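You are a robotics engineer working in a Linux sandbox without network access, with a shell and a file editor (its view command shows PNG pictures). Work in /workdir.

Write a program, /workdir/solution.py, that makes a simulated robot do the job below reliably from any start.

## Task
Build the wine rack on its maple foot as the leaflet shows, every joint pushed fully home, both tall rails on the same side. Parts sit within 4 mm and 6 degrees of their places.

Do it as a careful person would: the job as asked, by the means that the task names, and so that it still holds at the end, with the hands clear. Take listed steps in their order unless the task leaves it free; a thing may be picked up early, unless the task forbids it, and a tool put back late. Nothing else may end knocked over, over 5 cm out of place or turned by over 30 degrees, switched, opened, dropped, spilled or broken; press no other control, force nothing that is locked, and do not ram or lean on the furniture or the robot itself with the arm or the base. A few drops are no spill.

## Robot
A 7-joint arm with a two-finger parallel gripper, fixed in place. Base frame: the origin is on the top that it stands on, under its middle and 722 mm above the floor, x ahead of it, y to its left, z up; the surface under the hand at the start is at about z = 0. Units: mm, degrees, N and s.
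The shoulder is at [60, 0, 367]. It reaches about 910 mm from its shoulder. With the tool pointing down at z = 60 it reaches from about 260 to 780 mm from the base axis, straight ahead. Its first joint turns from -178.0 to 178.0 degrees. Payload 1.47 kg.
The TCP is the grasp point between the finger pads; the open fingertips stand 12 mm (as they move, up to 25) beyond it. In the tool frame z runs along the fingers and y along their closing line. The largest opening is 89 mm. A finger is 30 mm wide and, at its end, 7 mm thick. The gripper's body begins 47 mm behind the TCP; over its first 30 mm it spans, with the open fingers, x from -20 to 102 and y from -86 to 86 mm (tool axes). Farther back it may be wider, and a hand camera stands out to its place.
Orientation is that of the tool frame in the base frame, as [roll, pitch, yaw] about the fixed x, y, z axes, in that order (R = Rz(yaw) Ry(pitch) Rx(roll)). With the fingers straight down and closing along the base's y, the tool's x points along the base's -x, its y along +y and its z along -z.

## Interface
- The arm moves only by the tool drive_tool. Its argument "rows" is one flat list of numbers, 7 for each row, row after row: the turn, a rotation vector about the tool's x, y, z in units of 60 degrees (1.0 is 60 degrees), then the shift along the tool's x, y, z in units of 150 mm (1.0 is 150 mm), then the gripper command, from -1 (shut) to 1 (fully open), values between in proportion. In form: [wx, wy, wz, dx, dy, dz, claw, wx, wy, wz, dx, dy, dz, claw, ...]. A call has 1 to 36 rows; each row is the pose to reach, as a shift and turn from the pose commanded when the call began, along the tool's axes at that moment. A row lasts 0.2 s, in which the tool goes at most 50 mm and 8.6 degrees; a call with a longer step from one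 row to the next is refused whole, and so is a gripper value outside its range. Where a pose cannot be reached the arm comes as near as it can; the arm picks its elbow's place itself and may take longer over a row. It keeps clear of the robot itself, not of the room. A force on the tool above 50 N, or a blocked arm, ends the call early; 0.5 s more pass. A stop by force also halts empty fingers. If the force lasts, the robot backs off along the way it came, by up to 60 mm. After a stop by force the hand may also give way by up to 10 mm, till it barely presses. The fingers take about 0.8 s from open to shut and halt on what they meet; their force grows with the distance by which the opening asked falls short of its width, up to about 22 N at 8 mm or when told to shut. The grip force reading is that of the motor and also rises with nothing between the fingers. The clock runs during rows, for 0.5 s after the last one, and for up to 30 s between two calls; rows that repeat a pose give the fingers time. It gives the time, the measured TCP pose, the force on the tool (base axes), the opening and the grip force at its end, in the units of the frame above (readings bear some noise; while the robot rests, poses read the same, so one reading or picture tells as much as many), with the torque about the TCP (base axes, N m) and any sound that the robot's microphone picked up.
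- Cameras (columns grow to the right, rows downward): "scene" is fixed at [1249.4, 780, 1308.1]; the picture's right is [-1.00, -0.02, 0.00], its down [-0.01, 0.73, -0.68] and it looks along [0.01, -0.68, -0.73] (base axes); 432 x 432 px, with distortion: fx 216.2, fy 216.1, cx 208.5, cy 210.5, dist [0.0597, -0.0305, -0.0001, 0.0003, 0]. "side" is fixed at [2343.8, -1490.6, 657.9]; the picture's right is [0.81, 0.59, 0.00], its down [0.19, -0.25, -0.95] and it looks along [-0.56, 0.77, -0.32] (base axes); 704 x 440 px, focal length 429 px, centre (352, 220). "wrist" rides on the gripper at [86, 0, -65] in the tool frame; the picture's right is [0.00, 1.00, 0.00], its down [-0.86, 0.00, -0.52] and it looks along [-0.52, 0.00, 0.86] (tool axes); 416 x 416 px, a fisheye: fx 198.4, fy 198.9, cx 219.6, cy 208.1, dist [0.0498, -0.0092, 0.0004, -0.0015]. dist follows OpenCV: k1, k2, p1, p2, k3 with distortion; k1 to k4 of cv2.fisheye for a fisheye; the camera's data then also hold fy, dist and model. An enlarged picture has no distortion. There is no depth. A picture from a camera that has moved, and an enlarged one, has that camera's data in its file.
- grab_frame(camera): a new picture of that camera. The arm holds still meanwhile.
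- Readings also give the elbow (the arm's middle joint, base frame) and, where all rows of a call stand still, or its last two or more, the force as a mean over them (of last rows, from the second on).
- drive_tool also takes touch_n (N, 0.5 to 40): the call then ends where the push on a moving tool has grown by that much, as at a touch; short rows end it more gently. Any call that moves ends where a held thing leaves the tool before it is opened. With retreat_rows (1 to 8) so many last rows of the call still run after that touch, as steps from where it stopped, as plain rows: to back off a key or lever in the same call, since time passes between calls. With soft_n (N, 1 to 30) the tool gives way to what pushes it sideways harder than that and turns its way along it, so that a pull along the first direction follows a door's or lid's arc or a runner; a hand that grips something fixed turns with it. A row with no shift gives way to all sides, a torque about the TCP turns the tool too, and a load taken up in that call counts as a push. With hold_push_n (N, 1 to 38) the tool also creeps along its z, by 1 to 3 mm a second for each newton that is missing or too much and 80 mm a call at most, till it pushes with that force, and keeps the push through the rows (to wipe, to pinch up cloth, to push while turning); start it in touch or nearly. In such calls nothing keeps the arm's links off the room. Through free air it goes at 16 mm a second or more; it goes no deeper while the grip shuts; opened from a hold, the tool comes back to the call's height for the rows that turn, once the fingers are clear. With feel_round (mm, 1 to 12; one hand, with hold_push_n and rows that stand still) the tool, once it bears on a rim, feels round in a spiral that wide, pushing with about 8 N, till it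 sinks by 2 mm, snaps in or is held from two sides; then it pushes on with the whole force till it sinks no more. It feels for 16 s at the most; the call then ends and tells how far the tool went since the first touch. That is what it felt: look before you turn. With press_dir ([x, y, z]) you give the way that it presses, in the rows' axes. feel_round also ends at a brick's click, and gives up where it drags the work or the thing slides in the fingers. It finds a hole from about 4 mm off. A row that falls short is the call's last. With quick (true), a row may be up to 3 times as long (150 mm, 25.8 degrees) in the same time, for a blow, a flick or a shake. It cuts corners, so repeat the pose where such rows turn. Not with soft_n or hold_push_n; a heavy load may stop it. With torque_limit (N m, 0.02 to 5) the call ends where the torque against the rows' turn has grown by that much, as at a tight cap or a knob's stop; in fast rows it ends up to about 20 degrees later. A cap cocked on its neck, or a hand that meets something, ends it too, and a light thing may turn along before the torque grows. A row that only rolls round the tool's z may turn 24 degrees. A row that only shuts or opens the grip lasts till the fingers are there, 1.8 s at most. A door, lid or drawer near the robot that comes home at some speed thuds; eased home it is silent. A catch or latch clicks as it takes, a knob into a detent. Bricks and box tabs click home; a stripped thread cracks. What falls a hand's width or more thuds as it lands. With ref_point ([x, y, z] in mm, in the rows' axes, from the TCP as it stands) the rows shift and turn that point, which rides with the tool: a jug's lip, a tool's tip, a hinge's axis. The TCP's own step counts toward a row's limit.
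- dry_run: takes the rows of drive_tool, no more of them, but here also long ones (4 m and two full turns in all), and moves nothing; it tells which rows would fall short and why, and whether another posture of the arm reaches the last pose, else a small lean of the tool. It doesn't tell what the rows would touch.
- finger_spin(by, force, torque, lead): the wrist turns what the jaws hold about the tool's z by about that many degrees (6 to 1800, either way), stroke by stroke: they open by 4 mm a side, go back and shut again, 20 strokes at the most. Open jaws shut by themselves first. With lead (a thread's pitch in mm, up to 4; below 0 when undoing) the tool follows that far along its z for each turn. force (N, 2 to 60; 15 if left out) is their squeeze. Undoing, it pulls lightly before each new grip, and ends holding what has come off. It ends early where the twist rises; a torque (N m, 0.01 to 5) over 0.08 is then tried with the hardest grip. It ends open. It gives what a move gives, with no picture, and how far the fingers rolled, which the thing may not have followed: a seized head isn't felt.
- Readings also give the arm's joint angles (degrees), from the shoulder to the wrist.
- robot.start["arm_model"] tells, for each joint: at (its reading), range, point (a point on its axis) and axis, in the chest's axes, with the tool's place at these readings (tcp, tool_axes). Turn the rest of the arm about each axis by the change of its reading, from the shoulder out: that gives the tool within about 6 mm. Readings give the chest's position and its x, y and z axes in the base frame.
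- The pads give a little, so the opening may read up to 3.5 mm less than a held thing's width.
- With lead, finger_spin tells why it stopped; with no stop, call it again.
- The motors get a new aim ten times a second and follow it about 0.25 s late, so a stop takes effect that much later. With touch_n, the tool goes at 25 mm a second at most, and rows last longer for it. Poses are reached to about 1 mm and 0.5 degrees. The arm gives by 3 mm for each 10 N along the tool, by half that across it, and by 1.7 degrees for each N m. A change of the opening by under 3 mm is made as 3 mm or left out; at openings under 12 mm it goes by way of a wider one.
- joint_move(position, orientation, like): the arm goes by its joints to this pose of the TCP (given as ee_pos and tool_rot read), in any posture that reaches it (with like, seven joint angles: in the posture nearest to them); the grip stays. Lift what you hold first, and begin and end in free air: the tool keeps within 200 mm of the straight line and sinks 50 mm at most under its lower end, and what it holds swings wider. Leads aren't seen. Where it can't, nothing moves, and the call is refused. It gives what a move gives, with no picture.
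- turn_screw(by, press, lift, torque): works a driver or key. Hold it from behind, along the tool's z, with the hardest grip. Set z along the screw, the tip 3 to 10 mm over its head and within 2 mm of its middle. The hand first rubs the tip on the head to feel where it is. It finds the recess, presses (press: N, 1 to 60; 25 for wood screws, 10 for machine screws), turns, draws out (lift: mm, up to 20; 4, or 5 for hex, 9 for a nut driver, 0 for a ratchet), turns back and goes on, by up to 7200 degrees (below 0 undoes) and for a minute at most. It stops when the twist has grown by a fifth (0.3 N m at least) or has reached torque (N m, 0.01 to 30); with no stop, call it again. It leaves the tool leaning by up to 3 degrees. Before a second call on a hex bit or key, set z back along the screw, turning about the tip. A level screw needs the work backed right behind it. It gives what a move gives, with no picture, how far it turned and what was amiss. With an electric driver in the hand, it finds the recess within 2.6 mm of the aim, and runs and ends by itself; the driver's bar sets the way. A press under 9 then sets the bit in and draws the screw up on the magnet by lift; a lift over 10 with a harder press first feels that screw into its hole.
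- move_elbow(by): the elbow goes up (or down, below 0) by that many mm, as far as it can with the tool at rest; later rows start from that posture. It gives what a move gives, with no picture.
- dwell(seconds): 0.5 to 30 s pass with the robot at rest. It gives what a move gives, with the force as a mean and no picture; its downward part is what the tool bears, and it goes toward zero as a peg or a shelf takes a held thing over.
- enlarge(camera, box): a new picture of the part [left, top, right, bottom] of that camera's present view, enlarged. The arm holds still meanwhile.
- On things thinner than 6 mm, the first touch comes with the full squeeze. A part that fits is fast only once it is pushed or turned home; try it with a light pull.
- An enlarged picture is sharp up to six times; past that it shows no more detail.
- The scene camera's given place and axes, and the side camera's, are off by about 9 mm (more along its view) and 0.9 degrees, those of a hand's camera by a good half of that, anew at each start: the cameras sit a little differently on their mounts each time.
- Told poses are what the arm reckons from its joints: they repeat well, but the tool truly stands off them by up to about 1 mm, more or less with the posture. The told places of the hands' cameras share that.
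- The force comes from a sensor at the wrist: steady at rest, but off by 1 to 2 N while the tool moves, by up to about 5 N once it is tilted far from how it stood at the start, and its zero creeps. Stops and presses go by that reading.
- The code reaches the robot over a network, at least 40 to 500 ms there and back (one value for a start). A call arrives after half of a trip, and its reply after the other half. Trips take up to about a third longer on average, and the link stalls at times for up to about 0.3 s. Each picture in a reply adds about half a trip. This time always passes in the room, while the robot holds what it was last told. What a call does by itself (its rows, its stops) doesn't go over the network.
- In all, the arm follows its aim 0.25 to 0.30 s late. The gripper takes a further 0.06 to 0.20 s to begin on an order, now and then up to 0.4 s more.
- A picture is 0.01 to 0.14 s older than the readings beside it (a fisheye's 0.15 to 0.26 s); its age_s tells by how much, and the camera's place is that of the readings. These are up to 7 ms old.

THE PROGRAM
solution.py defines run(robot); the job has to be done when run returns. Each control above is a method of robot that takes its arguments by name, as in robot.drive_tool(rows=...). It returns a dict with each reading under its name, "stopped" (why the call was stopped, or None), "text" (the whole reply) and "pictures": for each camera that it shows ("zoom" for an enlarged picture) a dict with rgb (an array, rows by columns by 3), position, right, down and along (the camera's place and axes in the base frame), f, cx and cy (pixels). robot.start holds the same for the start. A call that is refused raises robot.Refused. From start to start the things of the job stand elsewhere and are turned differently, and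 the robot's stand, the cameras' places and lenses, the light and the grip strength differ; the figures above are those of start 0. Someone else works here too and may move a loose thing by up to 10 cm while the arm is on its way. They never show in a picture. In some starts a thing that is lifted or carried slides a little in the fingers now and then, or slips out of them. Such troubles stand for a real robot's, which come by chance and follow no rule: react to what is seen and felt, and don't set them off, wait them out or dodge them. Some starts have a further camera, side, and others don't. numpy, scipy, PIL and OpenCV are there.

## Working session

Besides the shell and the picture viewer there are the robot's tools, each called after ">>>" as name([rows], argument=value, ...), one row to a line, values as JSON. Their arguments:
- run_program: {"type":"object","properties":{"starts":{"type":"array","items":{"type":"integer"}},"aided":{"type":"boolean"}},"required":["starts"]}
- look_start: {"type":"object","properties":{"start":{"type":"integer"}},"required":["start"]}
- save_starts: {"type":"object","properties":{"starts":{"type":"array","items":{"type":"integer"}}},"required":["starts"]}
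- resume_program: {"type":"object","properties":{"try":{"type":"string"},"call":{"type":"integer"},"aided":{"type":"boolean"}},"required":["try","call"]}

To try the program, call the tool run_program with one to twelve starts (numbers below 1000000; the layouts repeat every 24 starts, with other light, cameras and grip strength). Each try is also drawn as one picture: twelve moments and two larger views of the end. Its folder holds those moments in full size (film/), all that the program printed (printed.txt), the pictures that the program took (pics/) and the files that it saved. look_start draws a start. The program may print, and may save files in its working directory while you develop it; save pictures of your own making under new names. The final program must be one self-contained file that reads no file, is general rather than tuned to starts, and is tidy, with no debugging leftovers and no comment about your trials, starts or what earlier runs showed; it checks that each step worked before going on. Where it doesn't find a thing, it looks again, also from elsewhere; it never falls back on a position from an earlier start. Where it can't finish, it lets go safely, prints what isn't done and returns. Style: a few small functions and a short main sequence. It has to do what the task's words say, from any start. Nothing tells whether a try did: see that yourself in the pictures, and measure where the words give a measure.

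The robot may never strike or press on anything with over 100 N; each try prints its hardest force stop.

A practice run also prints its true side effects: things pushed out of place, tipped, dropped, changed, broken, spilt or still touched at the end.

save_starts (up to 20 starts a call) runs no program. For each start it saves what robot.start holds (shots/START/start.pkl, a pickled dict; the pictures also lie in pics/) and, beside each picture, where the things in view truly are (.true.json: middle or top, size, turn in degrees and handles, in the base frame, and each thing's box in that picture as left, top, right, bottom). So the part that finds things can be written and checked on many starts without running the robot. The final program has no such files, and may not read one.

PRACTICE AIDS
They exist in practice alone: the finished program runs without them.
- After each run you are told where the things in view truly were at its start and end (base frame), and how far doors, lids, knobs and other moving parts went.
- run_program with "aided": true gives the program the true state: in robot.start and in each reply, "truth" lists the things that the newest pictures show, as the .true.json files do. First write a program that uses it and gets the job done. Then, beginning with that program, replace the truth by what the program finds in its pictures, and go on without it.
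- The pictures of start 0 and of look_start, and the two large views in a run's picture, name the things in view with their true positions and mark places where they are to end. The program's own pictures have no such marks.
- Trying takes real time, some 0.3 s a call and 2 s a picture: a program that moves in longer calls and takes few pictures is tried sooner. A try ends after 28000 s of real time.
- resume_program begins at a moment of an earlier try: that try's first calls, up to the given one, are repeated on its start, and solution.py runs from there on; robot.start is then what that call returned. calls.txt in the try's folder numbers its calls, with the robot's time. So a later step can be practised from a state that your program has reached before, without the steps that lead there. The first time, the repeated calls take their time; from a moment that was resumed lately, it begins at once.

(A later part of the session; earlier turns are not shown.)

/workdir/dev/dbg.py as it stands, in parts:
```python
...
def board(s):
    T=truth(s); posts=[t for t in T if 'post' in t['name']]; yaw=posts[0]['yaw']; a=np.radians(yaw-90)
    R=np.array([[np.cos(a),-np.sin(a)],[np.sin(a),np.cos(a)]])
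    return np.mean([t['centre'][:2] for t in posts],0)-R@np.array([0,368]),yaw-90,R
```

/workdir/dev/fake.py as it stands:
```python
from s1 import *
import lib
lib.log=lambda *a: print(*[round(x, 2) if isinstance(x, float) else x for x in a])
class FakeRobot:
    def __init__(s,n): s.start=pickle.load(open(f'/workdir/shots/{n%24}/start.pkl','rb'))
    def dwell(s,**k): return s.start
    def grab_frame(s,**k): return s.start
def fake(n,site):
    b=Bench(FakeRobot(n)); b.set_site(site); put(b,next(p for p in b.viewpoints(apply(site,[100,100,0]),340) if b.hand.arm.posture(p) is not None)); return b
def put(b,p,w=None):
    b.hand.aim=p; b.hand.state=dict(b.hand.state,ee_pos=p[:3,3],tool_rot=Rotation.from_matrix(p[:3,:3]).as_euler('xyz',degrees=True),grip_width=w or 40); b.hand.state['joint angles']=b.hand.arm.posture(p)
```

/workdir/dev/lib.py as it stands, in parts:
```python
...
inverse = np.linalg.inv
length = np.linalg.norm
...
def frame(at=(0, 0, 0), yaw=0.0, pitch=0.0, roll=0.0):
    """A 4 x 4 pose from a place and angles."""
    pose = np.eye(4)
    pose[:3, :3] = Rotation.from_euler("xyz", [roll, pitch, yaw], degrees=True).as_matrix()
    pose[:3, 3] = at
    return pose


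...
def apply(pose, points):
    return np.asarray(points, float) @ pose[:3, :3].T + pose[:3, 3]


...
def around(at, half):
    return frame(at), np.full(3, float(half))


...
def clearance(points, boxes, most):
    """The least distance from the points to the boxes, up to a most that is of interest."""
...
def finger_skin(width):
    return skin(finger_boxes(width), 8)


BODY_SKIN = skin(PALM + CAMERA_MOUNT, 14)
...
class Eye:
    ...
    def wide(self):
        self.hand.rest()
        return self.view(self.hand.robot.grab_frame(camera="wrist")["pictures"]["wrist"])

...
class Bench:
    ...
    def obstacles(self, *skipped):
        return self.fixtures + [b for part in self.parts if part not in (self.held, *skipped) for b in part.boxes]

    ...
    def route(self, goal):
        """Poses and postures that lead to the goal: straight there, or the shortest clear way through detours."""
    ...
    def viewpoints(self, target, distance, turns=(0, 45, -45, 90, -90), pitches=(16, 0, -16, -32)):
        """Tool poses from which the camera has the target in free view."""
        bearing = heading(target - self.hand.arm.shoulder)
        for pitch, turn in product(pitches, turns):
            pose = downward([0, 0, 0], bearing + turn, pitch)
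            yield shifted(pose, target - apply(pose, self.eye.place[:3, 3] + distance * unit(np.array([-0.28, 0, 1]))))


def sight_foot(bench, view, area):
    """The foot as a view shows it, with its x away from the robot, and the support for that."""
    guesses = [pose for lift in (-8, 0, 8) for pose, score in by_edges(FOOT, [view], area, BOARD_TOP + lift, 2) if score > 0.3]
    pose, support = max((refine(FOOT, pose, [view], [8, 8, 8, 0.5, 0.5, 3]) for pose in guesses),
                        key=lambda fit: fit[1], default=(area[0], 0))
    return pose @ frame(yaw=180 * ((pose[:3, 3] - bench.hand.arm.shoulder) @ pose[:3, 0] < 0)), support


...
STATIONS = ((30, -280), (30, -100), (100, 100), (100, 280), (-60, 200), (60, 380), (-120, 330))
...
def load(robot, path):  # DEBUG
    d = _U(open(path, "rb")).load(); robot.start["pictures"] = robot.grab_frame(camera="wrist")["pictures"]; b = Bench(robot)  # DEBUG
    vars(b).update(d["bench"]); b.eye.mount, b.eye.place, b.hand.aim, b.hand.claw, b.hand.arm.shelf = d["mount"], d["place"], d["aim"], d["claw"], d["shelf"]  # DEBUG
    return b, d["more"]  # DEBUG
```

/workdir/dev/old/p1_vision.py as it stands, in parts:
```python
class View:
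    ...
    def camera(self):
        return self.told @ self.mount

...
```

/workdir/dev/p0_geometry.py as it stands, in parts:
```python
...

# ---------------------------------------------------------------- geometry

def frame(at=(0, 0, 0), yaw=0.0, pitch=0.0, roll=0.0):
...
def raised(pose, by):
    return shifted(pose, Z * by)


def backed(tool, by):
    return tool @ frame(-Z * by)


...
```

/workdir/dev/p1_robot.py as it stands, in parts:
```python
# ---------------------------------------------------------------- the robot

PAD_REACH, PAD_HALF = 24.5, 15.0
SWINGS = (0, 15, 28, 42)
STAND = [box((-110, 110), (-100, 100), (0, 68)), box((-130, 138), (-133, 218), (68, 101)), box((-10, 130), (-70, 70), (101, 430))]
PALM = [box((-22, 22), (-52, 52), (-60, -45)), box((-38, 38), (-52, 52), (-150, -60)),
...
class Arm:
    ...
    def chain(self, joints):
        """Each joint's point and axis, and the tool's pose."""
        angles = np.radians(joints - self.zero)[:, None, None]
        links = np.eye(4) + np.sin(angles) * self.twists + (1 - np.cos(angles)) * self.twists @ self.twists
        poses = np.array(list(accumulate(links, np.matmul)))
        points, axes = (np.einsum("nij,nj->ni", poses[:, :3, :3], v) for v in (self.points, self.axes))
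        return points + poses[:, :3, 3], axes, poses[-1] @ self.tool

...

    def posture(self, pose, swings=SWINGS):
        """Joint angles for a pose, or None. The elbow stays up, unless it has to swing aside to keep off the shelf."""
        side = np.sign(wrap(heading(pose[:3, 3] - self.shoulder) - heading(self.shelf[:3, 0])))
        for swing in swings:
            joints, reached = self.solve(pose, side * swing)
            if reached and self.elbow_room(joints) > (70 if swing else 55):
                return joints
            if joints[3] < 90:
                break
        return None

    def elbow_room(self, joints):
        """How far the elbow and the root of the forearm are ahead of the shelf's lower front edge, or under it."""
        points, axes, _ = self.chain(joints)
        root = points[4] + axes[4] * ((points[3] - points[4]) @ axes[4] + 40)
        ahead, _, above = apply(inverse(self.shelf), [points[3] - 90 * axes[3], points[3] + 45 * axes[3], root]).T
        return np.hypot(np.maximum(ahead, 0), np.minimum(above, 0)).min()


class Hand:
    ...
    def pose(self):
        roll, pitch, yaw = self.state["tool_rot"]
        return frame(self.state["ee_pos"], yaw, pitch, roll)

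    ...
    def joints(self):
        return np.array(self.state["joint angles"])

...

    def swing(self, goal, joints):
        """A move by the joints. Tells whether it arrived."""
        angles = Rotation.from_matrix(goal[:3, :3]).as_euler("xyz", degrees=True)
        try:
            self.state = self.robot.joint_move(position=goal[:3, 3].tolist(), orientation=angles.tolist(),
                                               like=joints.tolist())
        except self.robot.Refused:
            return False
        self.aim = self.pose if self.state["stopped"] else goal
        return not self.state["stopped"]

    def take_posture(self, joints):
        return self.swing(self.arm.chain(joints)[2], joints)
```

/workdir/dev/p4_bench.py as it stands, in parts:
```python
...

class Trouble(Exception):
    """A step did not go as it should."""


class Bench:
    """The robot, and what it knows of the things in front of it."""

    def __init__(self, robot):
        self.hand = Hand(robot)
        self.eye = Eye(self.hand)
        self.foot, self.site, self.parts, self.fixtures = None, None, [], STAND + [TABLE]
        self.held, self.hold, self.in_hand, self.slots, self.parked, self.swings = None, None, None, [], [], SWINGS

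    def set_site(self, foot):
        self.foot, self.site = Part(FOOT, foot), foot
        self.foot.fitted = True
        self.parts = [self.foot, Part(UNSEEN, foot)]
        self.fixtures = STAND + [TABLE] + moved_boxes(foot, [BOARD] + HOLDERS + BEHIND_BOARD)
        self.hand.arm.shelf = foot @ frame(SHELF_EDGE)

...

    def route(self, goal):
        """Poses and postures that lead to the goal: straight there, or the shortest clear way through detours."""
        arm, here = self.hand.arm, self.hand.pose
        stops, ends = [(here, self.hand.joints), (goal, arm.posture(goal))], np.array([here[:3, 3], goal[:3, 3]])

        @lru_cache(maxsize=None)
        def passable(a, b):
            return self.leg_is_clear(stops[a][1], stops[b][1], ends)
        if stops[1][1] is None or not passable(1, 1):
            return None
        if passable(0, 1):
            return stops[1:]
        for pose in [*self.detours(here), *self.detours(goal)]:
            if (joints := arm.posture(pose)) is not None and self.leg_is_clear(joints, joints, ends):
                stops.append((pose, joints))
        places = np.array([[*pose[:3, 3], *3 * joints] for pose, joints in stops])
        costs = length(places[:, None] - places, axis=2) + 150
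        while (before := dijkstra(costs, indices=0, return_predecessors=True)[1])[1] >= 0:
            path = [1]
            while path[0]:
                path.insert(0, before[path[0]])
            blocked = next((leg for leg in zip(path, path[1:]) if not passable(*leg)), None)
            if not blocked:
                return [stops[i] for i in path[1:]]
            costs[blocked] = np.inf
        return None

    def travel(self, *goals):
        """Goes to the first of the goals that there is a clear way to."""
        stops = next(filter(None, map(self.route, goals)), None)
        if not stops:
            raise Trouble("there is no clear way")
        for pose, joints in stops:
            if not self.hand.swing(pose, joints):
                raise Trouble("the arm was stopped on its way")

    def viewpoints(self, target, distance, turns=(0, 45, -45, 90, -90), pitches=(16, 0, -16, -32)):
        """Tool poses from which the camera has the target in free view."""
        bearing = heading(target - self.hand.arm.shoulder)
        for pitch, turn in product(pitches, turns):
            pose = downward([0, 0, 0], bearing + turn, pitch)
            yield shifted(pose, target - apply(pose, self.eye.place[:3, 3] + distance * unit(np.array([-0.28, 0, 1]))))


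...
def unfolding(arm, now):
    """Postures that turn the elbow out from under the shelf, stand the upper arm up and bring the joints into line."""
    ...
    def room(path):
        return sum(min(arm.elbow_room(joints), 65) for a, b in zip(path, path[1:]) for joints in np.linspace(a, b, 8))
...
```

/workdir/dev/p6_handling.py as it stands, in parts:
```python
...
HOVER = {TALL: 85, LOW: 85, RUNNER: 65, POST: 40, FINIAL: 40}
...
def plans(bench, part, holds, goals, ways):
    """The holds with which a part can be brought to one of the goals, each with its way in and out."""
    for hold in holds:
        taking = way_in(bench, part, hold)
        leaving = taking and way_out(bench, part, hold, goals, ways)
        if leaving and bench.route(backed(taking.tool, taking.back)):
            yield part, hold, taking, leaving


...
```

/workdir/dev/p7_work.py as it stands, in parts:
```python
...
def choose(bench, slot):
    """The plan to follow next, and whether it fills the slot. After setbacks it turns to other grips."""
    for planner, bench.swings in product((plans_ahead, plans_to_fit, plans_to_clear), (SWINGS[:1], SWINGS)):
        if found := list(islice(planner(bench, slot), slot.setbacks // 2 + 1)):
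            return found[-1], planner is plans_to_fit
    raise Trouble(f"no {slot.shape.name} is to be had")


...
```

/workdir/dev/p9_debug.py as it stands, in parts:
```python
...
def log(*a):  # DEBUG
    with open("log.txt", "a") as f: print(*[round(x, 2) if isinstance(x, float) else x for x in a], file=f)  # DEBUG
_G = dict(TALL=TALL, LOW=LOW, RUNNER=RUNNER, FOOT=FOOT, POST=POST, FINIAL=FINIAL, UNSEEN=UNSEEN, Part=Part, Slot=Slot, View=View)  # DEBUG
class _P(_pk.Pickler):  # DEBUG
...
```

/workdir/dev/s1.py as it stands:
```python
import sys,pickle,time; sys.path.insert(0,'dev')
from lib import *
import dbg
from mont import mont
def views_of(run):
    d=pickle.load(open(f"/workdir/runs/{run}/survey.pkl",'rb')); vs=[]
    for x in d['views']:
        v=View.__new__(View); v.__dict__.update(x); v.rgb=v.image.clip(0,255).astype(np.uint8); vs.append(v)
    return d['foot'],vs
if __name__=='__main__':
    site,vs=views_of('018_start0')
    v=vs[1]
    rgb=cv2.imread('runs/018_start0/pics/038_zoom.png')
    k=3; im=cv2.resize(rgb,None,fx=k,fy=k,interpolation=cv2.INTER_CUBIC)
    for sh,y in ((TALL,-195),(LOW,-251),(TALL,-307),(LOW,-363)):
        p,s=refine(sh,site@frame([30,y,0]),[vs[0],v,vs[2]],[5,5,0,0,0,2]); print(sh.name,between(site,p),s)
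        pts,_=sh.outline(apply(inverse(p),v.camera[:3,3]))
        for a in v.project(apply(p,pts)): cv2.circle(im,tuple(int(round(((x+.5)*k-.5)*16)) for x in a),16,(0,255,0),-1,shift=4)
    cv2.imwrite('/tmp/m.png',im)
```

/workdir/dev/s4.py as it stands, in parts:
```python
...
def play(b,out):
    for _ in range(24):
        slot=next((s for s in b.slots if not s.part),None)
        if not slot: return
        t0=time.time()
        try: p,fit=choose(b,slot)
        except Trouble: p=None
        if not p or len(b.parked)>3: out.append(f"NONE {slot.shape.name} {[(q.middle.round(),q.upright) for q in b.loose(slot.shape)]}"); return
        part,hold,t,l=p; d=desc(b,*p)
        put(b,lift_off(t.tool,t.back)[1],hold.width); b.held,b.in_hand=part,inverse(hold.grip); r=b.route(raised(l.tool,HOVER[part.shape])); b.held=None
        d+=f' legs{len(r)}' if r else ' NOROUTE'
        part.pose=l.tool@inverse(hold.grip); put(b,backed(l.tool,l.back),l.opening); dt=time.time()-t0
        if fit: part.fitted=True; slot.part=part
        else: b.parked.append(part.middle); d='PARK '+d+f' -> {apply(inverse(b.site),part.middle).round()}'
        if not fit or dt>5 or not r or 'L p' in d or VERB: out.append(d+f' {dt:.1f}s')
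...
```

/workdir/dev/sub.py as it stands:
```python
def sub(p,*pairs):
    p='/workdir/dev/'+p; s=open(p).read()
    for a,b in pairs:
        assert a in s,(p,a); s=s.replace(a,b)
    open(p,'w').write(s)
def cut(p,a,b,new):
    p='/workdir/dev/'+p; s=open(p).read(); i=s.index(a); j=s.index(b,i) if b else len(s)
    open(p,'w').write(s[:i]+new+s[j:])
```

View /workdir/runs/035_start0/film.png

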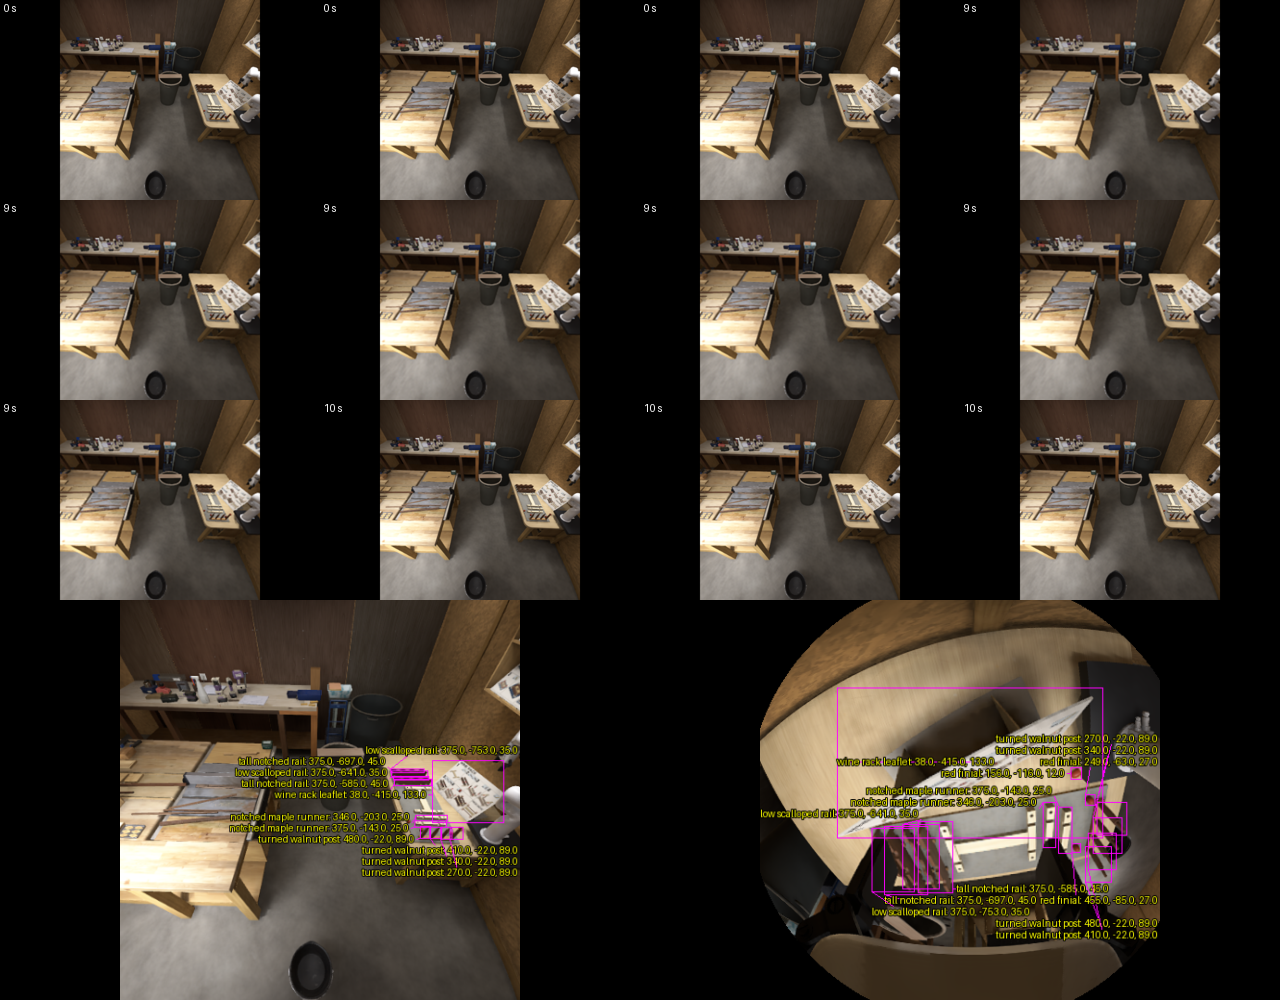

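```bash
cd /workdir/dev; ls old/v032; grep -n -A16 "def unfolding" old/v032/p4_bench.py; grep -n -A8 "def elbow_room" old/v032/p1_robot.py;  grep -h unfold ../runs/03[0-2]_start0/log.txt; cat > t10.py <<'E'
from fake import *
for s in range(24):
    c,yaw,R=dbg.board(s); site=frame([*(c+R@[-30,0]),12],yaw); b=Bench(FakeRobot(s)); b.set_site(site); a=b.hand.arm
    now=b.hand.joints; p=unfolding(a,now)
    print(s,yaw,now.round(),'turn',(p[0]-now)[0].round(),'room0',round(a.elbow_room(now)),[round(min(a.elbow_room(j) for j in np.linspace(x,y,8))) for x,y in zip([now,*p],p)], apply(inverse(a.shelf),b.hand.pose[:3,3]).round())
E
python t10.py
```

```text
e6.py
p0_geometry.py
p1_robot.py
p2_shapes.py
p3_vision.py
p4_bench.py
p5_survey.py
p6_handling.py
p7_work.py
p9_debug.py
117:def unfolding(arm, now):
118-    """Postures that turn the elbow out from under the shelf, stand the upper arm up and bring the joints into line."""
119-    front = heading(arm.shelf[:3, 0])
120-
121-    def postures(turn):
122-        first = np.clip(now[0] + turn, front - 165, 165)
123-        return np.array([now, [first, *now[1:]], [first, *now[1:]] + np.array([0, 0, 0, -15, 0, 15, 0]),
124-                         [first, 0, front - first, 103, 0, 77, now[6]], [front, 12, 0, 103, 0, 65, 0]])
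125-
126-    def room(path):
127-        return sum(min(arm.elbow_room(joints), 65) for a, b in zip(path, path[1:]) for joints in np.linspace(a, b, 8))
128-    return max(map(postures, (0, 15, -15, 30, -30, 45, 60, 75)), key=room)[1:]
129-
130-
131-def unfold(hand):
132-    for joints in unfolding(hand.arm, hand.joints):
133-        if np.abs(joints - hand.joints).max() > 1 and not hand.take_posture(joints):
67:    def elbow_room(self, joints):
68-        """How far the elbow and the root of the forearm are ahead of the shelf's lower front edge, or under it."""
69-        points, axes, _ = self.chain(joints)
70-        root = points[4] + axes[4] * ((points[3] - points[4]) @ axes[4] + 40)
71-        ahead, _, above = apply(inverse(self.shelf), [points[3] - 90 * axes[3], points[3] + 45 * axes[3], root]).T
72-        return np.hypot(np.maximum(ahead, 0), np.minimum(above, 0)).min()
73-
74-
75-class Hand:
0 0.0 [-141.  -25.   45.  130.   18.   69.   75.] turn -15.0 room0 62 [62, 72, 61, 103] [  54.    4. -351.]
1 45.0 [-97. -53.  71. 129.  50.  80. 131.] turn 0.0 room0 196 [196, 196, 94, 89] [ 270.   21. -401.]
2 0.0 [-48.  -9.  14. 130.   3.  60. 144.] turn 45.0 room0 34 [34, 59, 59, 110] [ 396.  160. -390.]
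3 45.0 [  93.  -38.  -66.  127.  -36.   74. -136.] turn 72.0 room0 42 [42, 139, 94, 91] [ 380.  142. -368.]
4 0.0 [  84.  -36.  -70.  132.  -37.   67. -145.] turn 0.0 room0 94 [94, 94, 92, 110] [ 451.  427. -409.]
5 45.0 [  30.    2.    7.  112.   -0.   66. -143.] turn 0.0 room0 93 [93, 93, 93, 94] [ 512.  178. -358.]
6 45.0 [  96.  -43.  -57.  140.  -37.   71. -119.] turn 45.0 room0 57 [57, 99, 88, 94] [ 371.  252. -397.]
7 45.0 [  71.  -11.  -17.  132.   -4.   58. -124.] turn -15.0 room0 42 [42, 46, 46, 94] [ 435.  406. -397.]
8 0.0 [-18.  19. -77. 106.  20.  71.  79.] turn 45.0 room0 58 [58, 107, 107, 110] [  81. -112. -349.]
9 0.0 [-19.  28. -78. 105.  29.  71.  75.] turn 0.0 room0 100 [100, 100, 93, 110] [  96. -123. -371.]
10 0.0 [-31.   4.   4. 119.  -0.  57. 153.] turn 0.0 room0 88 [88, 88, 88, 110] [ 478.  172. -414.]
11 45.0 [  29.    2.    7.  112.   -0.   66. -144.] turn 0.0 room0 92 [92, 92, 92, 94] [ 511.  271. -360.]
12 0.0 [-43.  -4.   4. 126.   0.  58. 141.] turn 60.0 room0 41 [41, 74, 74, 110] [ 391.   62. -398.]
13 0.0 [ -96.   48.  109.  129.  -46.   76. -144.] turn 0.0 room0 115 [115, 115, 95, 110] [ 455.  379. -402.]
14 0.0 [-114.   -8.   50.  128.    7.   57.  112.] turn 75.0 room0 30 [30, 75, 75, 110] [ 253.    9. -408.]
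15 45.0 [  42.   -6.    4.  133.    0.   53. -135.] turn 0.0 room0 67 [67, 67, 67, 94] [ 452.  353. -429.]
16 0.0 [-34.  15. -62. 108.  14.  66.  79.] turn 75.0 room0 40 [40, 130, 110, 110] [  47. -119. -374.]
17 0.0 [-118.  -16.   38.  135.   12.   58.   93.] turn 75.0 room0 27 [26, 42, 42, 110] [ 136.    5. -402.]
18 0.0 [  79.  -29.  -69.  133.  -31.   62. -152.] turn 0.0 room0 80 [80, 80, 80, 110] [ 452.  415. -418.]
19 0.0 [-100.  -54.   70.  129.   51.   81.  128.] turn 0.0 room0 127 [127, 127, 106, 110] [ 446.  260. -398.]
20 0.0 [-99. -11.  47. 126.   9.  62. 124.] turn 60.0 room0 33 [33, 69, 69, 110] [ 330.   66. -381.]
21 0.0 [-101.  -33.   47.  137.   25.   69.  111.] turn -30.0 room0 53 [53, 89, 85, 106] [ 293.  129. -374.]
22 0.0 [-54.  14. -35. 106.   9.  63.  88.] turn 75.0 room0 47 [47, 154, 110, 110] [  88. -135. -396.]
23 0.0 [-97. -53.  69. 128.  49.  82. 131.] turn 0.0 room0 116 [116, 116, 101, 110] [ 448.  275. -389.]grep: ../runs/03[0-2]_start0/log.txt: No such file or directory
```

```bash
cd /workdir/dev; export OMP_NUM_THREADS=1 OPENBLAS_NUM_THREADS=1; ls ../runs | tr '\n' ' '; cat > t11.py <<'E'
from fake import *
for s in (1,5,0):
    c,yaw,R=dbg.board(s); site=frame([*(c+R@[-30,0]),12],yaw); b=fake(s,site); a=b.hand.arm
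    for x,y in STATIONS:
        for g in b.viewpoints(apply(b.site,[x,y,0]),340):
            r=b.route(g)
            if r: break
        print(s,x,y,[(p[:3,3].round(),j.round()) for p,j in r]); put(b,g,89)
E
python t11.py
```

```text
002_start1 004_start0 005_start0 006_start0 007_start0 008_start2 009_start2 010_start2 011_start2 012_start2 013_start2 014_start0 014_start1 014_start2 015_start2 016_start19 016_start5 017_start0 017_start1 017_start13 017_start17 017_start19 017_start21 017_start4 017_start8 018_start0 018_start1 018_start19 018_start8 019_start3 020_start3 021_start3 022_start3 023_start3 024_start3 025_start3 026_start3 027_start3 028_start3 029_start1 029_start3 030_start1 030_start3 031_start1 031_start2 031_start3 031_start4 031_start5 031_start6 032_start1 032_start2 032_start3 032_start4 032_start5 032_start6 033_start2 034_start2 035_start0 035_start1 035_start2 035_start5 035_start7 035_start8 1 30 -280 [(array([ 599., -268.,  430.]), array([ 48.,  27., -89., 105.,  47.,  52., -39.])), (array([ 673., -189.,  267.]), array([-17.,  25.,   0.,  98.,   0.,  40.,  -0.]))]
1 30 -100 [(array([ 691., -158.,  434.]), array([ 38.,  17., -58., 100.,  21.,  38., -10.])), (array([544., -72., 267.]), array([ 82.,  27., -93., 132.,  44.,  41., -31.]))]
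1 100 100 [(array([453.,  93., 267.]), array([ 121.,   49., -112.,  146.,   61.,   55.,  -44.]))]
1 100 280 [(array([382., 169., 267.]), array([ 129.,   52., -118.,  146.,   64.,   75., -105.]))]
1 -60 200 [(array([319., 133., 267.]), array([ 152.,   54., -120.,  151.,   31.,   68.,   81.]))]
1 60 380 [(array([346., 236., 267.]), array([ 126.,   48., -108.,  134.,   56.,   86., -150.]))]
1 -120 330 [(array([261., 165., 264.]), array([ 148.,   54., -119.,  146.,   37.,   87.,  -39.]))]
5 30 -280 [(array([441., 158., 293.]), array([ 132.,   50., -116.,  145.,   63.,   56.,  -47.])), (array([583., -51., 292.]), array([ 60.,  15., -69., 118.,  18.,  48.,  -5.])), (array([ 603., -124.,  267.]), array([-13.,  10.,   0., 120.,   0.,  34.,  -0.]))]
5 30 -100 [(array([583., -51., 292.]), array([ 60.,  15., -69., 118.,  18.,  48.,  -5.])), (array([474., -10., 267.]), array([ 104.,   48., -110.,  144.,   61.,   54.,  -44.]))]
5 100 100 [(array([389., 152., 267.]), array([ 142.,   53., -120.,  154.,   60.,   57.,  -44.]))]
5 100 280 [(array([328., 241., 267.]), array([ 144.,   52., -118.,  147.,   63.,   76., -105.]))]
5 -60 200 [(array([330., 181., 263.]), array([ 129.,   48., -107.,  134.,   38.,   85.,  -36.]))]
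5 60 380 [(array([287., 218., 289.]), array([110.,  16., -74., 118.,  14.,  97.,  -6.])), (array([309., 239., 368.]), array([ 41.,   7.,   0., 103.,   4., 108.,   7.])), (array([149., 345., 407.]), array([-24.,  54., 119., 118., -26.,  93.,  -1.])), (array([246., 288., 267.]), array([-68.,  52., 119., 153., -41.,  53., -27.]))]
5 -120 330 [(array([159., 261., 263.]), array([-36.,  52., 115., 143., -38.,  86.,  38.]))]
0 30 -280 [(array([ 349., -473.,  293.]), array([ -4.,  18., -58., 114.,  19.,  46.,  -7.])), (array([ 345., -609.,  267.]), array([-65.,  31.,   0.,  89.,   0.,  43.,  -0.]))]
0 30 -100 [(array([ 349., -473.,  293.]), array([ -4.,  18., -58., 114.,  19.,  46.,  -7.])), (array([ 337., -434.,  267.]), array([ 19.,  14., -77., 128.,  24.,  34., -18.]))]
0 100 100 [(array([ 390., -250.,  267.]), array([  69.,   48., -110.,  144.,   61.,   54.,  -44.]))]
0 100 280 [(array([ 386., -144.,  267.]), array([  79.,   53., -119.,  148.,   63.,   76., -106.]))]
0 -60 200 [(array([ 242., -243.,  267.]), array([  45.,   54., -120.,  146.,   54.,   90., -155.]))]
0 60 380 [(array([404., -78., 267.]), array([  77.,   49., -111.,  137.,   55.,   87., -151.]))]
0 -120 330 [(array([297., -87., 264.]), array([  90.,   55., -120.,  147.,   37.,   87.,  -39.]))]
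```

```bash
cd /workdir/dev; export OMP_NUM_THREADS=1 OPENBLAS_NUM_THREADS=1
python - <<'E'
from sub import *
sub('p4_bench.py',('''class Trouble(Exception):
    """A step did not go as it should."""


''',''))
sub('p0_geometry.py',('''# ---------------------------------------------------------------- geometry
''','''class Trouble(Exception):
    """A step did not go as it should."""


# ---------------------------------------------------------------- geometry
'''))
sub('p1_robot.py',('SWINGS = (0, 15, 28, 42)\n','ELBOW_UP, ELBOW_FREE = (0,), (0, 15, 28, 42)  # the swings of the elbow that are tried\n'),
 ('def posture(self, pose, swings=SWINGS):','def posture(self, pose, swings=ELBOW_FREE):'))
cut('p1_robot.py','    def swing(self, goal, joints):','# ------' if False else None,'''    def swing(self, goal, joints):
        """A move by the joints. Tells whether the robot accepted it."""
        angles = Rotation.from_matrix(goal[:3, :3]).as_euler("xyz", degrees=True)
        try:
            self.state = self.robot.joint_move(position=goal[:3, 3].tolist(), orientation=angles.tolist(),
                                               like=joints.tolist())
        except self.robot.Refused as why:  # DEBUG2
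            log("REFUSED", why, self.joints, joints)  # DEBUG
            return False
        if np.abs(self.joints - joints).max() > 12: log("posture", joints, self.joints, self.arm.elbow_room(self.joints))  # DEBUG
        self.aim = self.pose if self.state["stopped"] else goal
        if self.state["stopped"]:
            raise Trouble("the arm was stopped on its way")
        return True


''')
sub('p4_bench.py',("[], [], SWINGS","[], [], ELBOW_UP"),
 ('''    def route(self, goal):''','''    def route(self, goal, swings):'''),
 ("(goal, arm.posture(goal))]","(goal, arm.posture(goal, swings))]"),
 ("(joints := arm.posture(pose))","(joints := arm.posture(pose, swings))"),
 ('''        if np.abs(joints - hand.joints).max() > 1 and not hand.take_posture(joints):
            raise Trouble("the arm was stopped while it unfolded")''','''        if np.abs(joints - hand.joints).max() > 1 and not hand.swing(hand.arm.chain(joints)[2], joints):
            raise Trouble("the arm cannot unfold")'''),
 ('''    def room(path):
        return sum(min(arm.elbow_room(joints), 65) for a, b in zip(path, path[1:]) for joints in np.linspace(a, b, 8))
    return max(map(postures, (0, 15, -15, 30, -30, 45, 60, 75)), key=room)[1:]''','''    def room(joints):
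        return min(arm.elbow_room(joints), 65) + min((inverse(arm.shelf) @ arm.chain(joints)[2])[0, 3], 120)

    def merit(path):
        return sum(room(joints) for a, b in zip(path, path[1:]) for joints in np.linspace(a, b, 8))
    return max(map(postures, (0, 15, -15, 30, -30, 45, 60, 75)), key=merit)[1:]'''))
cut('p4_bench.py','    def travel(self, *goals):','    def viewpoints','''    def travel(self, *goals):
        """Goes to the first of the goals that there is a clear way to, with the elbow up if that can be done."""
        for swings, goal in product((ELBOW_UP, ELBOW_FREE), goals):
            stops = self.route(goal, swings)
            if stops and all(self.hand.swing(pose, joints) for pose, joints in stops):
                return
        raise Trouble("there is no clear way")

''')
sub('p6_handling.py',("bench.route(backed(taking.tool, taking.back))","bench.route(backed(taking.tool, taking.back), bench.swings)"))
sub('p7_work.py',("(SWINGS[:1], SWINGS)","(ELBOW_UP, ELBOW_FREE)"))
sub('p9_debug.py',("Slot=Slot, View=View)","Slot=Slot, View=View, Hold=Hold, Access=Access)"))
sub('s4.py',("r=b.route(raised(l.tool,HOVER[part.shape]));","r=b.route(raised(l.tool,HOVER[part.shape]),ELBOW_UP) or b.route(raised(l.tool,HOVER[part.shape]),ELBOW_FREE);"))
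E
./mk.sh dev/e6.py; tail -30 p1_robot.py | head -12; python t10.py | cut -c1-140
```

```text
        for goal in goals:
            start, step = poses[-1], between(poses[-1], goal)
            count = int(np.ceil(max(length(step[:3]) / pace, length(step[3:]) / 6, 1)))
            poses += [start @ nudge(step * i / count) for i in range(1, count + 1)]
        poses = poses[1:] + [poses[-1]] * rest
        return any(self.drive(poses[i:i + 36], **options) for i in range(0, len(poses), 36))

    def rest(self):
        self.state = self.robot.dwell(seconds=0.5)

    def grip(self, width):
        self.claw = float(np.clip(width / 44.4 - 1, -1, 1))
0 0.0 [-141.  -25.   45.  130.   18.   69.   75.] turn 15.0 room0 62 [52, 52, 52, 107] [  54.    4. -351.]
1 45.0 [-97. -53.  71. 129.  50.  80. 131.] turn 0.0 room0 196 [196, 196, 94, 89] [ 270.   21. -401.]
2 0.0 [-48.  -9.  14. 130.   3.  60. 144.] turn 45.0 room0 34 [34, 59, 59, 110] [ 396.  160. -390.]
3 45.0 [  93.  -38.  -66.  127.  -36.   74. -136.] turn 72.0 room0 42 [42, 139, 94, 91] [ 380.  142. -368.]
4 0.0 [  84.  -36.  -70.  132.  -37.   67. -145.] turn 0.0 room0 94 [94, 94, 92, 110] [ 451.  427. -409.]
5 45.0 [  30.    2.    7.  112.   -0.   66. -143.] turn 0.0 room0 93 [93, 93, 93, 94] [ 512.  178. -358.]
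6 45.0 [  96.  -43.  -57.  140.  -37.   71. -119.] turn 45.0 room0 57 [57, 99, 88, 94] [ 371.  252. -397.]
7 45.0 [  71.  -11.  -17.  132.   -4.   58. -124.] turn -15.0 room0 42 [42, 46, 46, 94] [ 435.  406. -397.]
8 0.0 [-18.  19. -77. 106.  20.  71.  79.] turn 45.0 room0 58 [58, 107, 107, 110] [  81. -112. -349.]
9 0.0 [-19.  28. -78. 105.  29.  71.  75.] turn 30.0 room0 100 [100, 137, 110, 110] [  96. -123. -371.]
10 0.0 [-31.   4.   4. 119.  -0.  57. 153.] turn 0.0 room0 88 [88, 88, 88, 110] [ 478.  172. -414.]
11 45.0 [  29.    2.    7.  112.   -0.   66. -144.] turn 0.0 room0 92 [92, 92, 92, 94] [ 511.  271. -360.]
12 0.0 [-43.  -4.   4. 126.   0.  58. 141.] turn 60.0 room0 41 [41, 74, 74, 110] [ 391.   62. -398.]
13 0.0 [ -96.   48.  109.  129.  -46.   76. -144.] turn 0.0 room0 115 [115, 115, 95, 110] [ 455.  379. -402.]
14 0.0 [-114.   -8.   50.  128.    7.   57.  112.] turn 75.0 room0 30 [30, 75, 75, 110] [ 253.    9. -408.]
15 45.0 [  42.   -6.    4.  133.    0.   53. -135.] turn 0.0 room0 67 [67, 67, 67, 94] [ 452.  353. -429.]
16 0.0 [-34.  15. -62. 108.  14.  66.  79.] turn 75.0 room0 40 [40, 130, 110, 110] [  47. -119. -374.]
17 0.0 [-118.  -16.   38.  135.   12.   58.   93.] turn 75.0 room0 27 [26, 42, 42, 110] [ 136.    5. -402.]
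18 0.0 [  79.  -29.  -69.  133.  -31.   62. -152.] turn 0.0 room0 80 [80, 80, 80, 110] [ 452.  415. -418.]
19 0.0 [-100.  -54.   70.  129.   51.   81.  128.] turn 0.0 room0 127 [127, 127, 106, 110] [ 446.  260. -398.]
20 0.0 [-99. -11.  47. 126.   9.  62. 124.] turn 60.0 room0 33 [33, 69, 69, 110] [ 330.   66. -381.]
21 0.0 [-101.  -33.   47.  137.   25.   69.  111.] turn -30.0 room0 53 [53, 89, 85, 106] [ 293.  129. -374.]
22 0.0 [-54.  14. -35. 106.   9.  63.  88.] turn 75.0 room0 47 [47, 154, 110, 110] [  88. -135. -396.]
23 0.0 [-97. -53.  69. 128.  49.  82. 131.] turn 0.0 room0 116 [116, 116, 101, 110] [ 448.  275. -389.]
```

>>> save_starts(starts=[24,25,48,1000,1001])

```text
shots/24: start.pkl, pics/000_scene.true.json, pics/000_wrist.true.json, pics/000_side.true.json
shots/25: start.pkl, pics/000_scene.true.json, pics/000_wrist.true.json, pics/000_side.true.json
shots/48: start.pkl, pics/000_scene.true.json, pics/000_wrist.true.json, pics/000_side.true.json
shots/1000: start.pkl, pics/000_scene.true.json, pics/000_wrist.true.json, pics/000_side.true.json
shots/1001: start.pkl, pics/000_scene.true.json, pics/000_wrist.true.json, pics/000_side.true.json
```

```bash
cd /workdir/dev; export OMP_NUM_THREADS=1 OPENBLAS_NUM_THREADS=1; tail -22 p1_robot.py; python - <<'E'
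import pickle,json,numpy as np
for s in (0,24,48,1,25,16,1000,17,1001):
    d=pickle.load(open(f'/workdir/shots/{s}/start.pkl','rb'))
    t=json.load(open(f'/workdir/shots/{s}/pics/000_wrist.true.json')); t=t if isinstance(t,list) else t.get('things',t)
    print(s,d['joint angles'],d['ee_pos'],[ (x['name'][-6:],x['centre']) for x in t if 'finial' in x['name'] or 'foot' in x['name']])
E
```

```text
        self.state = self.robot.dwell(seconds=0.5)

    def grip(self, width):
        self.claw = float(np.clip(width / 44.4 - 1, -1, 1))
        self.drive([self.aim] * 5)

    def swing(self, goal, joints):
        """A move by the joints. Tells whether the robot accepted it."""
        angles = Rotation.from_matrix(goal[:3, :3]).as_euler("xyz", degrees=True)
        try:
            self.state = self.robot.joint_move(position=goal[:3, 3].tolist(), orientation=angles.tolist(),
                                               like=joints.tolist())
        except self.robot.Refused as why:  # DEBUG2
            log("REFUSED", why, self.joints, joints)  # DEBUG
            return False
        if np.abs(self.joints - joints).max() > 12: log("posture", joints, self.joints, self.arm.elbow_room(self.joints))  # DEBUG
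        self.aim = self.pose if self.state["stopped"] else goal
        if self.state["stopped"]:
            raise Trouble("the arm was stopped on its way")
        return True


0 [-140.8, -24.7, 44.9, 129.9, 18.4, 69.2, 74.7] [63.6, -386.2, 349.1] [('finial', [249.0, -63.0, 27.0]), ('finial', [526.0, -158.0, 27.0]), ('finial', [156.0, -116.0, 12.0]), ('k foot', [345.0, -390.0, 25.0])]
24 [-70.2, 5.5, -3.6, 119.2, 0.4, 55.3, 106.0] [195.2, -462.6, 275.5] [('finial', [249.0, -63.0, 27.0]), ('finial', [526.0, -158.0, 27.0]), ('finial', [455.0, -85.0, 27.0]), ('finial', [156.0, -116.0, 12.0]), ('k foot', [345.0, -390.0, 25.0])]
48 [-62.4, -6.6, 16.5, 130.2, 2.1, 56.2, 132.9] [356.8, -302.1, 290.7] [('finial', [249.0, -63.0, 27.0]), ('finial', [526.0, -158.0, 27.0]), ('finial', [455.0, -85.0, 27.0]), ('finial', [156.0, -116.0, 12.0]), ('k foot', [345.0, -390.0, 25.0])]
1 [-97.1, -53.1, 70.8, 129.1, 50.1, 80.0, 130.9] [458.5, -63.0, 299.2] [('finial', [440.0, 287.0, 27.0]), ('finial', [247.0, 153.0, 27.0]), ('finial', [300.0, 180.0, 27.0]), ('finial', [274.0, 105.0, 27.0]), ('k foot', [520.0, -32.0, 25.0])]
25 [-72.0, -30.2, 28.3, 135.4, 14.5, 72.3, 128.5] [330.0, -210.8, 363.6] [('finial', [440.0, 287.0, 27.0]), ('finial', [247.0, 153.0, 27.0]), ('finial', [301.0, 180.0, 27.0]), ('finial', [274.0, 105.0, 27.0]), ('k foot', [520.0, -32.0, 25.0])]
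16 [-33.8, 14.7, -61.8, 107.7, 14.1, 65.9, 79.4] [56.9, -508.9, 326.2] [('finial', [514.0, -117.0, 27.0]), ('finial', [190.0, -194.0, 12.0]), ('finial', [466.0, -104.0, 27.0]), ('finial', [423.0, -76.0, 27.0]), ('k foot', [345.0, -390.0, 25.0])]
1000 [-80.6, -5.8, 28.7, 131.4, 3.4, 53.7, 126.0] [324.6, -331.3, 275.9] [('finial', [514.0, -117.0, 27.0]), ('finial', [190.0, -194.0, 12.0]), ('finial', [466.0, -104.0, 27.0]), ('finial', [423.0, -76.0, 27.0]), ('k foot', [345.0, -390.0, 25.0])]
17 [-118.0, -15.9, 38.4, 134.8, 11.6, 58.4, 93.2] [145.6, -384.8, 297.9] [('finial', [513.0, -205.0, 27.0]), ('finial', [502.0, -405.0, 27.0]), ('finial', [427.0, 34.0, 12.0]), ('finial', [237.0, -115.0, 27.0]), ('k foot', [345.0, -390.0, 25.0])]
1001 [-100.1, -17.1, 43.4, 138.8, 14.3, 54.4, 113.6] [281.8, -315.8, 274.6] [('finial', [513.0, -205.0, 27.0]), ('finial', [502.0, -405.0, 27.0]), ('finial', [427.0, 34.0, 12.0]), ('finial', [237.0, -115.0, 27.0]), ('k foot', [345.0, -390.0, 25.0])]
```

>>> save_starts(starts=[26,27,28,29,30,31,32,33,34,35,36,37,38,39,40,41,42,43,44,45])

```text
shots/26: start.pkl, pics/000_scene.true.json, pics/000_wrist.true.json, pics/000_side.true.json
shots/27: start.pkl, pics/000_scene.true.json, pics/000_wrist.true.json, pics/000_side.true.json
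shots/28: start.pkl, pics/000_scene.true.json, pics/000_wrist.true.json, pics/000_side.true.json
shots/29: start.pkl, pics/000_scene.true.json, pics/000_wrist.true.json, pics/000_side.true.json
shots/30: start.pkl, pics/000_scene.true.json, pics/000_wrist.true.json, pics/000_side.true.json
shots/31: start.pkl, pics/000_scene.true.json, pics/000_wrist.true.json, pics/000_side.true.json
shots/32: start.pkl, pics/000_scene.true.json, pics/000_wrist.true.json, pics/000_side.true.json
shots/33: start.pkl, pics/000_scene.true.json, pics/000_wrist.true.json, pics/000_side.true.json
shots/34: start.pkl, pics/000_scene.true.json, pics/000_wrist.true.json, pics/000_side.true.json
shots/35: start.pkl, pics/000_scene.true.json, pics/000_wrist.true.json, pics/000_side.true.json
shots/36: start.pkl, pics/000_scene.true.json, pics/000_wrist.true.json, pics/000_side.true.json
shots/37: start.pkl, pics/000_scene.true.json, pics/000_wrist.true.json, pics/000_side.true.json
shots/38: start.pkl, pics/000_scene.true.json, pics/000_wrist.true.json, pics/000_side.true.json
shots/39: start.pkl, pics/000_scene.true.json, pics/000_wrist.true.json, pics/000_side.true.json
shots/40: start.pkl, pics/000_scene.true.json, pics/000_wrist.true.json, pics/000_side.true.json
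shots/41: start.pkl, pics/000_scene.true.json, pics/000_wrist.true.json, pics/000_side.true.json
shots/42: start.pkl, pics/000_scene.true.json, pics/000_wrist.true.json, pics/000_side.true.json
shots/43: start.pkl, pics/000_scene.true.json, pics/000_wrist.true.json, pics/000_side.true.json
shots/44: start.pkl, pics/000_scene.true.json, pics/000_wrist.true.json, pics/000_side.true.json
shots/45: start.pkl, pics/000_scene.true.json, pics/000_wrist.true.json, pics/000_side.true.json
```

>>> save_starts(starts=[46,47,49,50,51,52,53,54,55,56,57,58,59,60,61,62,63,64,65,66])

```text
shots/46: start.pkl, pics/000_scene.true.json, pics/000_wrist.true.json, pics/000_side.true.json
shots/47: start.pkl, pics/000_scene.true.json, pics/000_wrist.true.json, pics/000_side.true.json
shots/49: start.pkl, pics/000_scene.true.json, pics/000_wrist.true.json, pics/000_side.true.json
shots/50: start.pkl, pics/000_scene.true.json, pics/000_wrist.true.json, pics/000_side.true.json
shots/51: start.pkl, pics/000_scene.true.json, pics/000_wrist.true.json, pics/000_side.true.json
shots/52: start.pkl, pics/000_scene.true.json, pics/000_wrist.true.json, pics/000_side.true.json
shots/53: start.pkl, pics/000_scene.true.json, pics/000_wrist.true.json, pics/000_side.true.json
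shots/54: start.pkl, pics/000_scene.true.json, pics/000_wrist.true.json, pics/000_side.true.json
shots/55: start.pkl, pics/000_scene.true.json, pics/000_wrist.true.json, pics/000_side.true.json
shots/56: start.pkl, pics/000_scene.true.json, pics/000_wrist.true.json, pics/000_side.true.json
shots/57: start.pkl, pics/000_scene.true.json, pics/000_wrist.true.json, pics/000_side.true.json
shots/58: start.pkl, pics/000_scene.true.json, pics/000_wrist.true.json, pics/000_side.true.json
shots/59: start.pkl, pics/000_scene.true.json, pics/000_wrist.true.json, pics/000_side.true.json
shots/60: start.pkl, pics/000_scene.true.json, pics/000_wrist.true.json, pics/000_side.true.json
shots/61: start.pkl, pics/000_scene.true.json, pics/000_wrist.true.json, pics/000_side.true.json
shots/62: start.pkl, pics/000_scene.true.json, pics/000_wrist.true.json, pics/000_side.true.json
shots/63: start.pkl, pics/000_scene.true.json, pics/000_wrist.true.json, pics/000_side.true.json
shots/64: start.pkl, pics/000_scene.true.json, pics/000_wrist.true.json, pics/000_side.true.json
shots/65: start.pkl, pics/000_scene.true.json, pics/000_wrist.true.json, pics/000_side.true.json
shots/66: start.pkl, pics/000_scene.true.json, pics/000_wrist.true.json, pics/000_side.true.json
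```

>>> save_starts(starts=[67,68,69,70,71,72,73,74,75,76,77,78,79,80,81,82,83,84,85,86])

```text
shots/67: start.pkl, pics/000_scene.true.json, pics/000_wrist.true.json, pics/000_side.true.json
shots/68: start.pkl, pics/000_scene.true.json, pics/000_wrist.true.json, pics/000_side.true.json
shots/69: start.pkl, pics/000_scene.true.json, pics/000_wrist.true.json, pics/000_side.true.json
shots/70: start.pkl, pics/000_scene.true.json, pics/000_wrist.true.json, pics/000_side.true.json
shots/71: start.pkl, pics/000_scene.true.json, pics/000_wrist.true.json, pics/000_side.true.json
shots/72: start.pkl, pics/000_scene.true.json, pics/000_wrist.true.json, pics/000_side.true.json
shots/73: start.pkl, pics/000_scene.true.json, pics/000_wrist.true.json, pics/000_side.true.json
shots/74: start.pkl, pics/000_scene.true.json, pics/000_wrist.true.json, pics/000_side.true.json
shots/75: start.pkl, pics/000_scene.true.json, pics/000_wrist.true.json, pics/000_side.true.json
shots/76: start.pkl, pics/000_scene.true.json, pics/000_wrist.true.json, pics/000_side.true.json
shots/77: start.pkl, pics/000_scene.true.json, pics/000_wrist.true.json, pics/000_side.true.json
shots/78: start.pkl, pics/000_scene.true.json, pics/000_wrist.true.json, pics/000_side.true.json
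shots/79: start.pkl, pics/000_scene.true.json, pics/000_wrist.true.json, pics/000_side.true.json
shots/80: start.pkl, pics/000_scene.true.json, pics/000_wrist.true.json, pics/000_side.true.json
shots/81: start.pkl, pics/000_scene.true.json, pics/000_wrist.true.json, pics/000_side.true.json
shots/82: start.pkl, pics/000_scene.true.json, pics/000_wrist.true.json, pics/000_side.true.json
shots/83: start.pkl, pics/000_scene.true.json, pics/000_wrist.true.json, pics/000_side.true.json
shots/84: start.pkl, pics/000_scene.true.json, pics/000_wrist.true.json, pics/000_side.true.json
shots/85: start.pkl, pics/000_scene.true.json, pics/000_wrist.true.json, pics/000_side.true.json
shots/86: start.pkl, pics/000_scene.true.json, pics/000_wrist.true.json, pics/000_side.true.json
```

```bash
cd /workdir/dev; export OMP_NUM_THREADS=1 OPENBLAS_NUM_THREADS=1; cat > t10.py <<'E'
from fake import *
import os
class FR(FakeRobot):
    def __init__(s,n): s.start=pickle.load(open(f'/workdir/shots/{n}/start.pkl','rb'))
def one(s):
    c,yaw,R=dbg.board(s%24); site=frame([*(c+R@[-30,0]),12],yaw); b=Bench(FR(s))
    view=b.eye.wide(); pose,sup=sight_foot(b,view,around(view.camera[:3,3],480))
    b.set_site(site); a=b.hand.arm
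    now=b.hand.joints; p=unfolding(a,now)
    path=[j for x,y in zip([now,*p],p) for j in np.linspace(x,y,12)]
    er=min(a.elbow_room(j) for j in path); ah=min((inverse(a.shelf)@a.chain(j)[2])[0,3] for j in path)
    hc=min(clearance(apply(a.chain(j)[2],np.r_[BODY_SKIN,finger_skin(89)]),b.obstacles(),200) for j in path)
    t0=apply(inverse(a.shelf),b.hand.pose[:3,3])
    bad=er<min(a.elbow_room(now)-3,50) or ah<min(t0[0]-3,100) or hc<25 or sup<0.85 or length((pose-site)[:2,3])>15
    return (s,bad,f"{s} {yaw} {now.round()} turn {(p[0]-now)[0]:.0f} elbow {a.elbow_room(now):.0f}>{er:.0f} ahead {t0[0]:.0f}>{ah:.0f} z {t0[2]+700:.0f} hand {hc:.0f} foot {sup:.2f} {length((pose-site)[:2,3]):.0f}",a.elbow_room(now))
if __name__=='__main__':
    from multiprocessing import Pool
    with Pool(2) as P: r=P.map(one,sorted(map(int,os.listdir('/workdir/shots'))))
    for x in r:
        if x[1]: print(x[2])
    print(len(r),np.sort([x[3] for x in r]).round()[:20])
E
time python t10.py
```

```text
4 0.0 [  84.  -36.  -70.  132.  -37.   67. -145.] turn 0 elbow 94>92 ahead 451>452 z 291 hand 103 foot 0.71 75
18 0.0 [  79.  -29.  -69.  133.  -31.   62. -152.] turn 0 elbow 80>80 ahead 452>452 z 282 hand 94 foot 0.66 119
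22 0.0 [-54.  14. -35. 106.   9.  63.  88.] turn 75 elbow 47>47 ahead 88>89 z 304 hand 20 foot 0.79 10
25 45.0 [-72. -30.  28. 135.  14.  72. 128.] turn 60 elbow 39>24 ahead 75>74 z 364 hand 80 foot 0.95 6
26 0.0 [  83.  -34.  -73.  134.  -37.   63. -148.] turn 0 elbow 93>91 ahead 452>452 z 270 hand 81 foot 0.68 126
32 0.0 [-84. -35.  26. 139.  15.  74. 113.] turn -30 elbow 43>43 ahead 243>90 z 362 hand 79 foot 0.96 6
37 0.0 [  85.  -36.  -75.  134.  -40.   63. -146.] turn 0 elbow 100>96 ahead 452>452 z 262 hand 73 foot 0.66 123
43 0.0 [-91. -22.  43. 139.  18.  59. 120.] turn -30 elbow 32>32 ahead 313>146 z 292 hand 15 foot 0.95 9
46 0.0 [-63.  17. -30. 108.  10.  58.  83.] turn 75 elbow 53>53 ahead 46>46 z 268 hand 0 foot 0.94 2
49 45.0 [-82. -22.  42. 138.  17.  60. 129.] turn 15 elbow 30>26 ahead 87>87 z 298 hand 14 foot 0.95 6
55 45.0 [-84. -25.  33. 142.  16.  60. 119.] turn 75 elbow 36>24 ahead 14>14 z 297 hand 13 foot 0.99 318
62 0.0 [-90. -32.  42. 144.  23.  63. 116.] turn -30 elbow 36>36 ahead 296>145 z 298 hand 18 foot 0.97 5
79 45.0 [-87. -27.  43. 147.  22.  55. 120.] turn 15 elbow 47>36 ahead 51>51 z 263 hand 0 foot 0.99 7
86 0.0 [-75.  13. -11. 112.   3.  56.  93.] turn 75 elbow 55>55 ahead 92>91 z 268 hand 0 foot 0.92 4
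89 [27. 27. 28. 28. 28. 29. 30. 30. 30. 31. 31. 32. 32. 32. 33. 33. 33. 33. 33. 33.]
real	4m39.744s
user	7m58.404s
sys	0m23.656s
```

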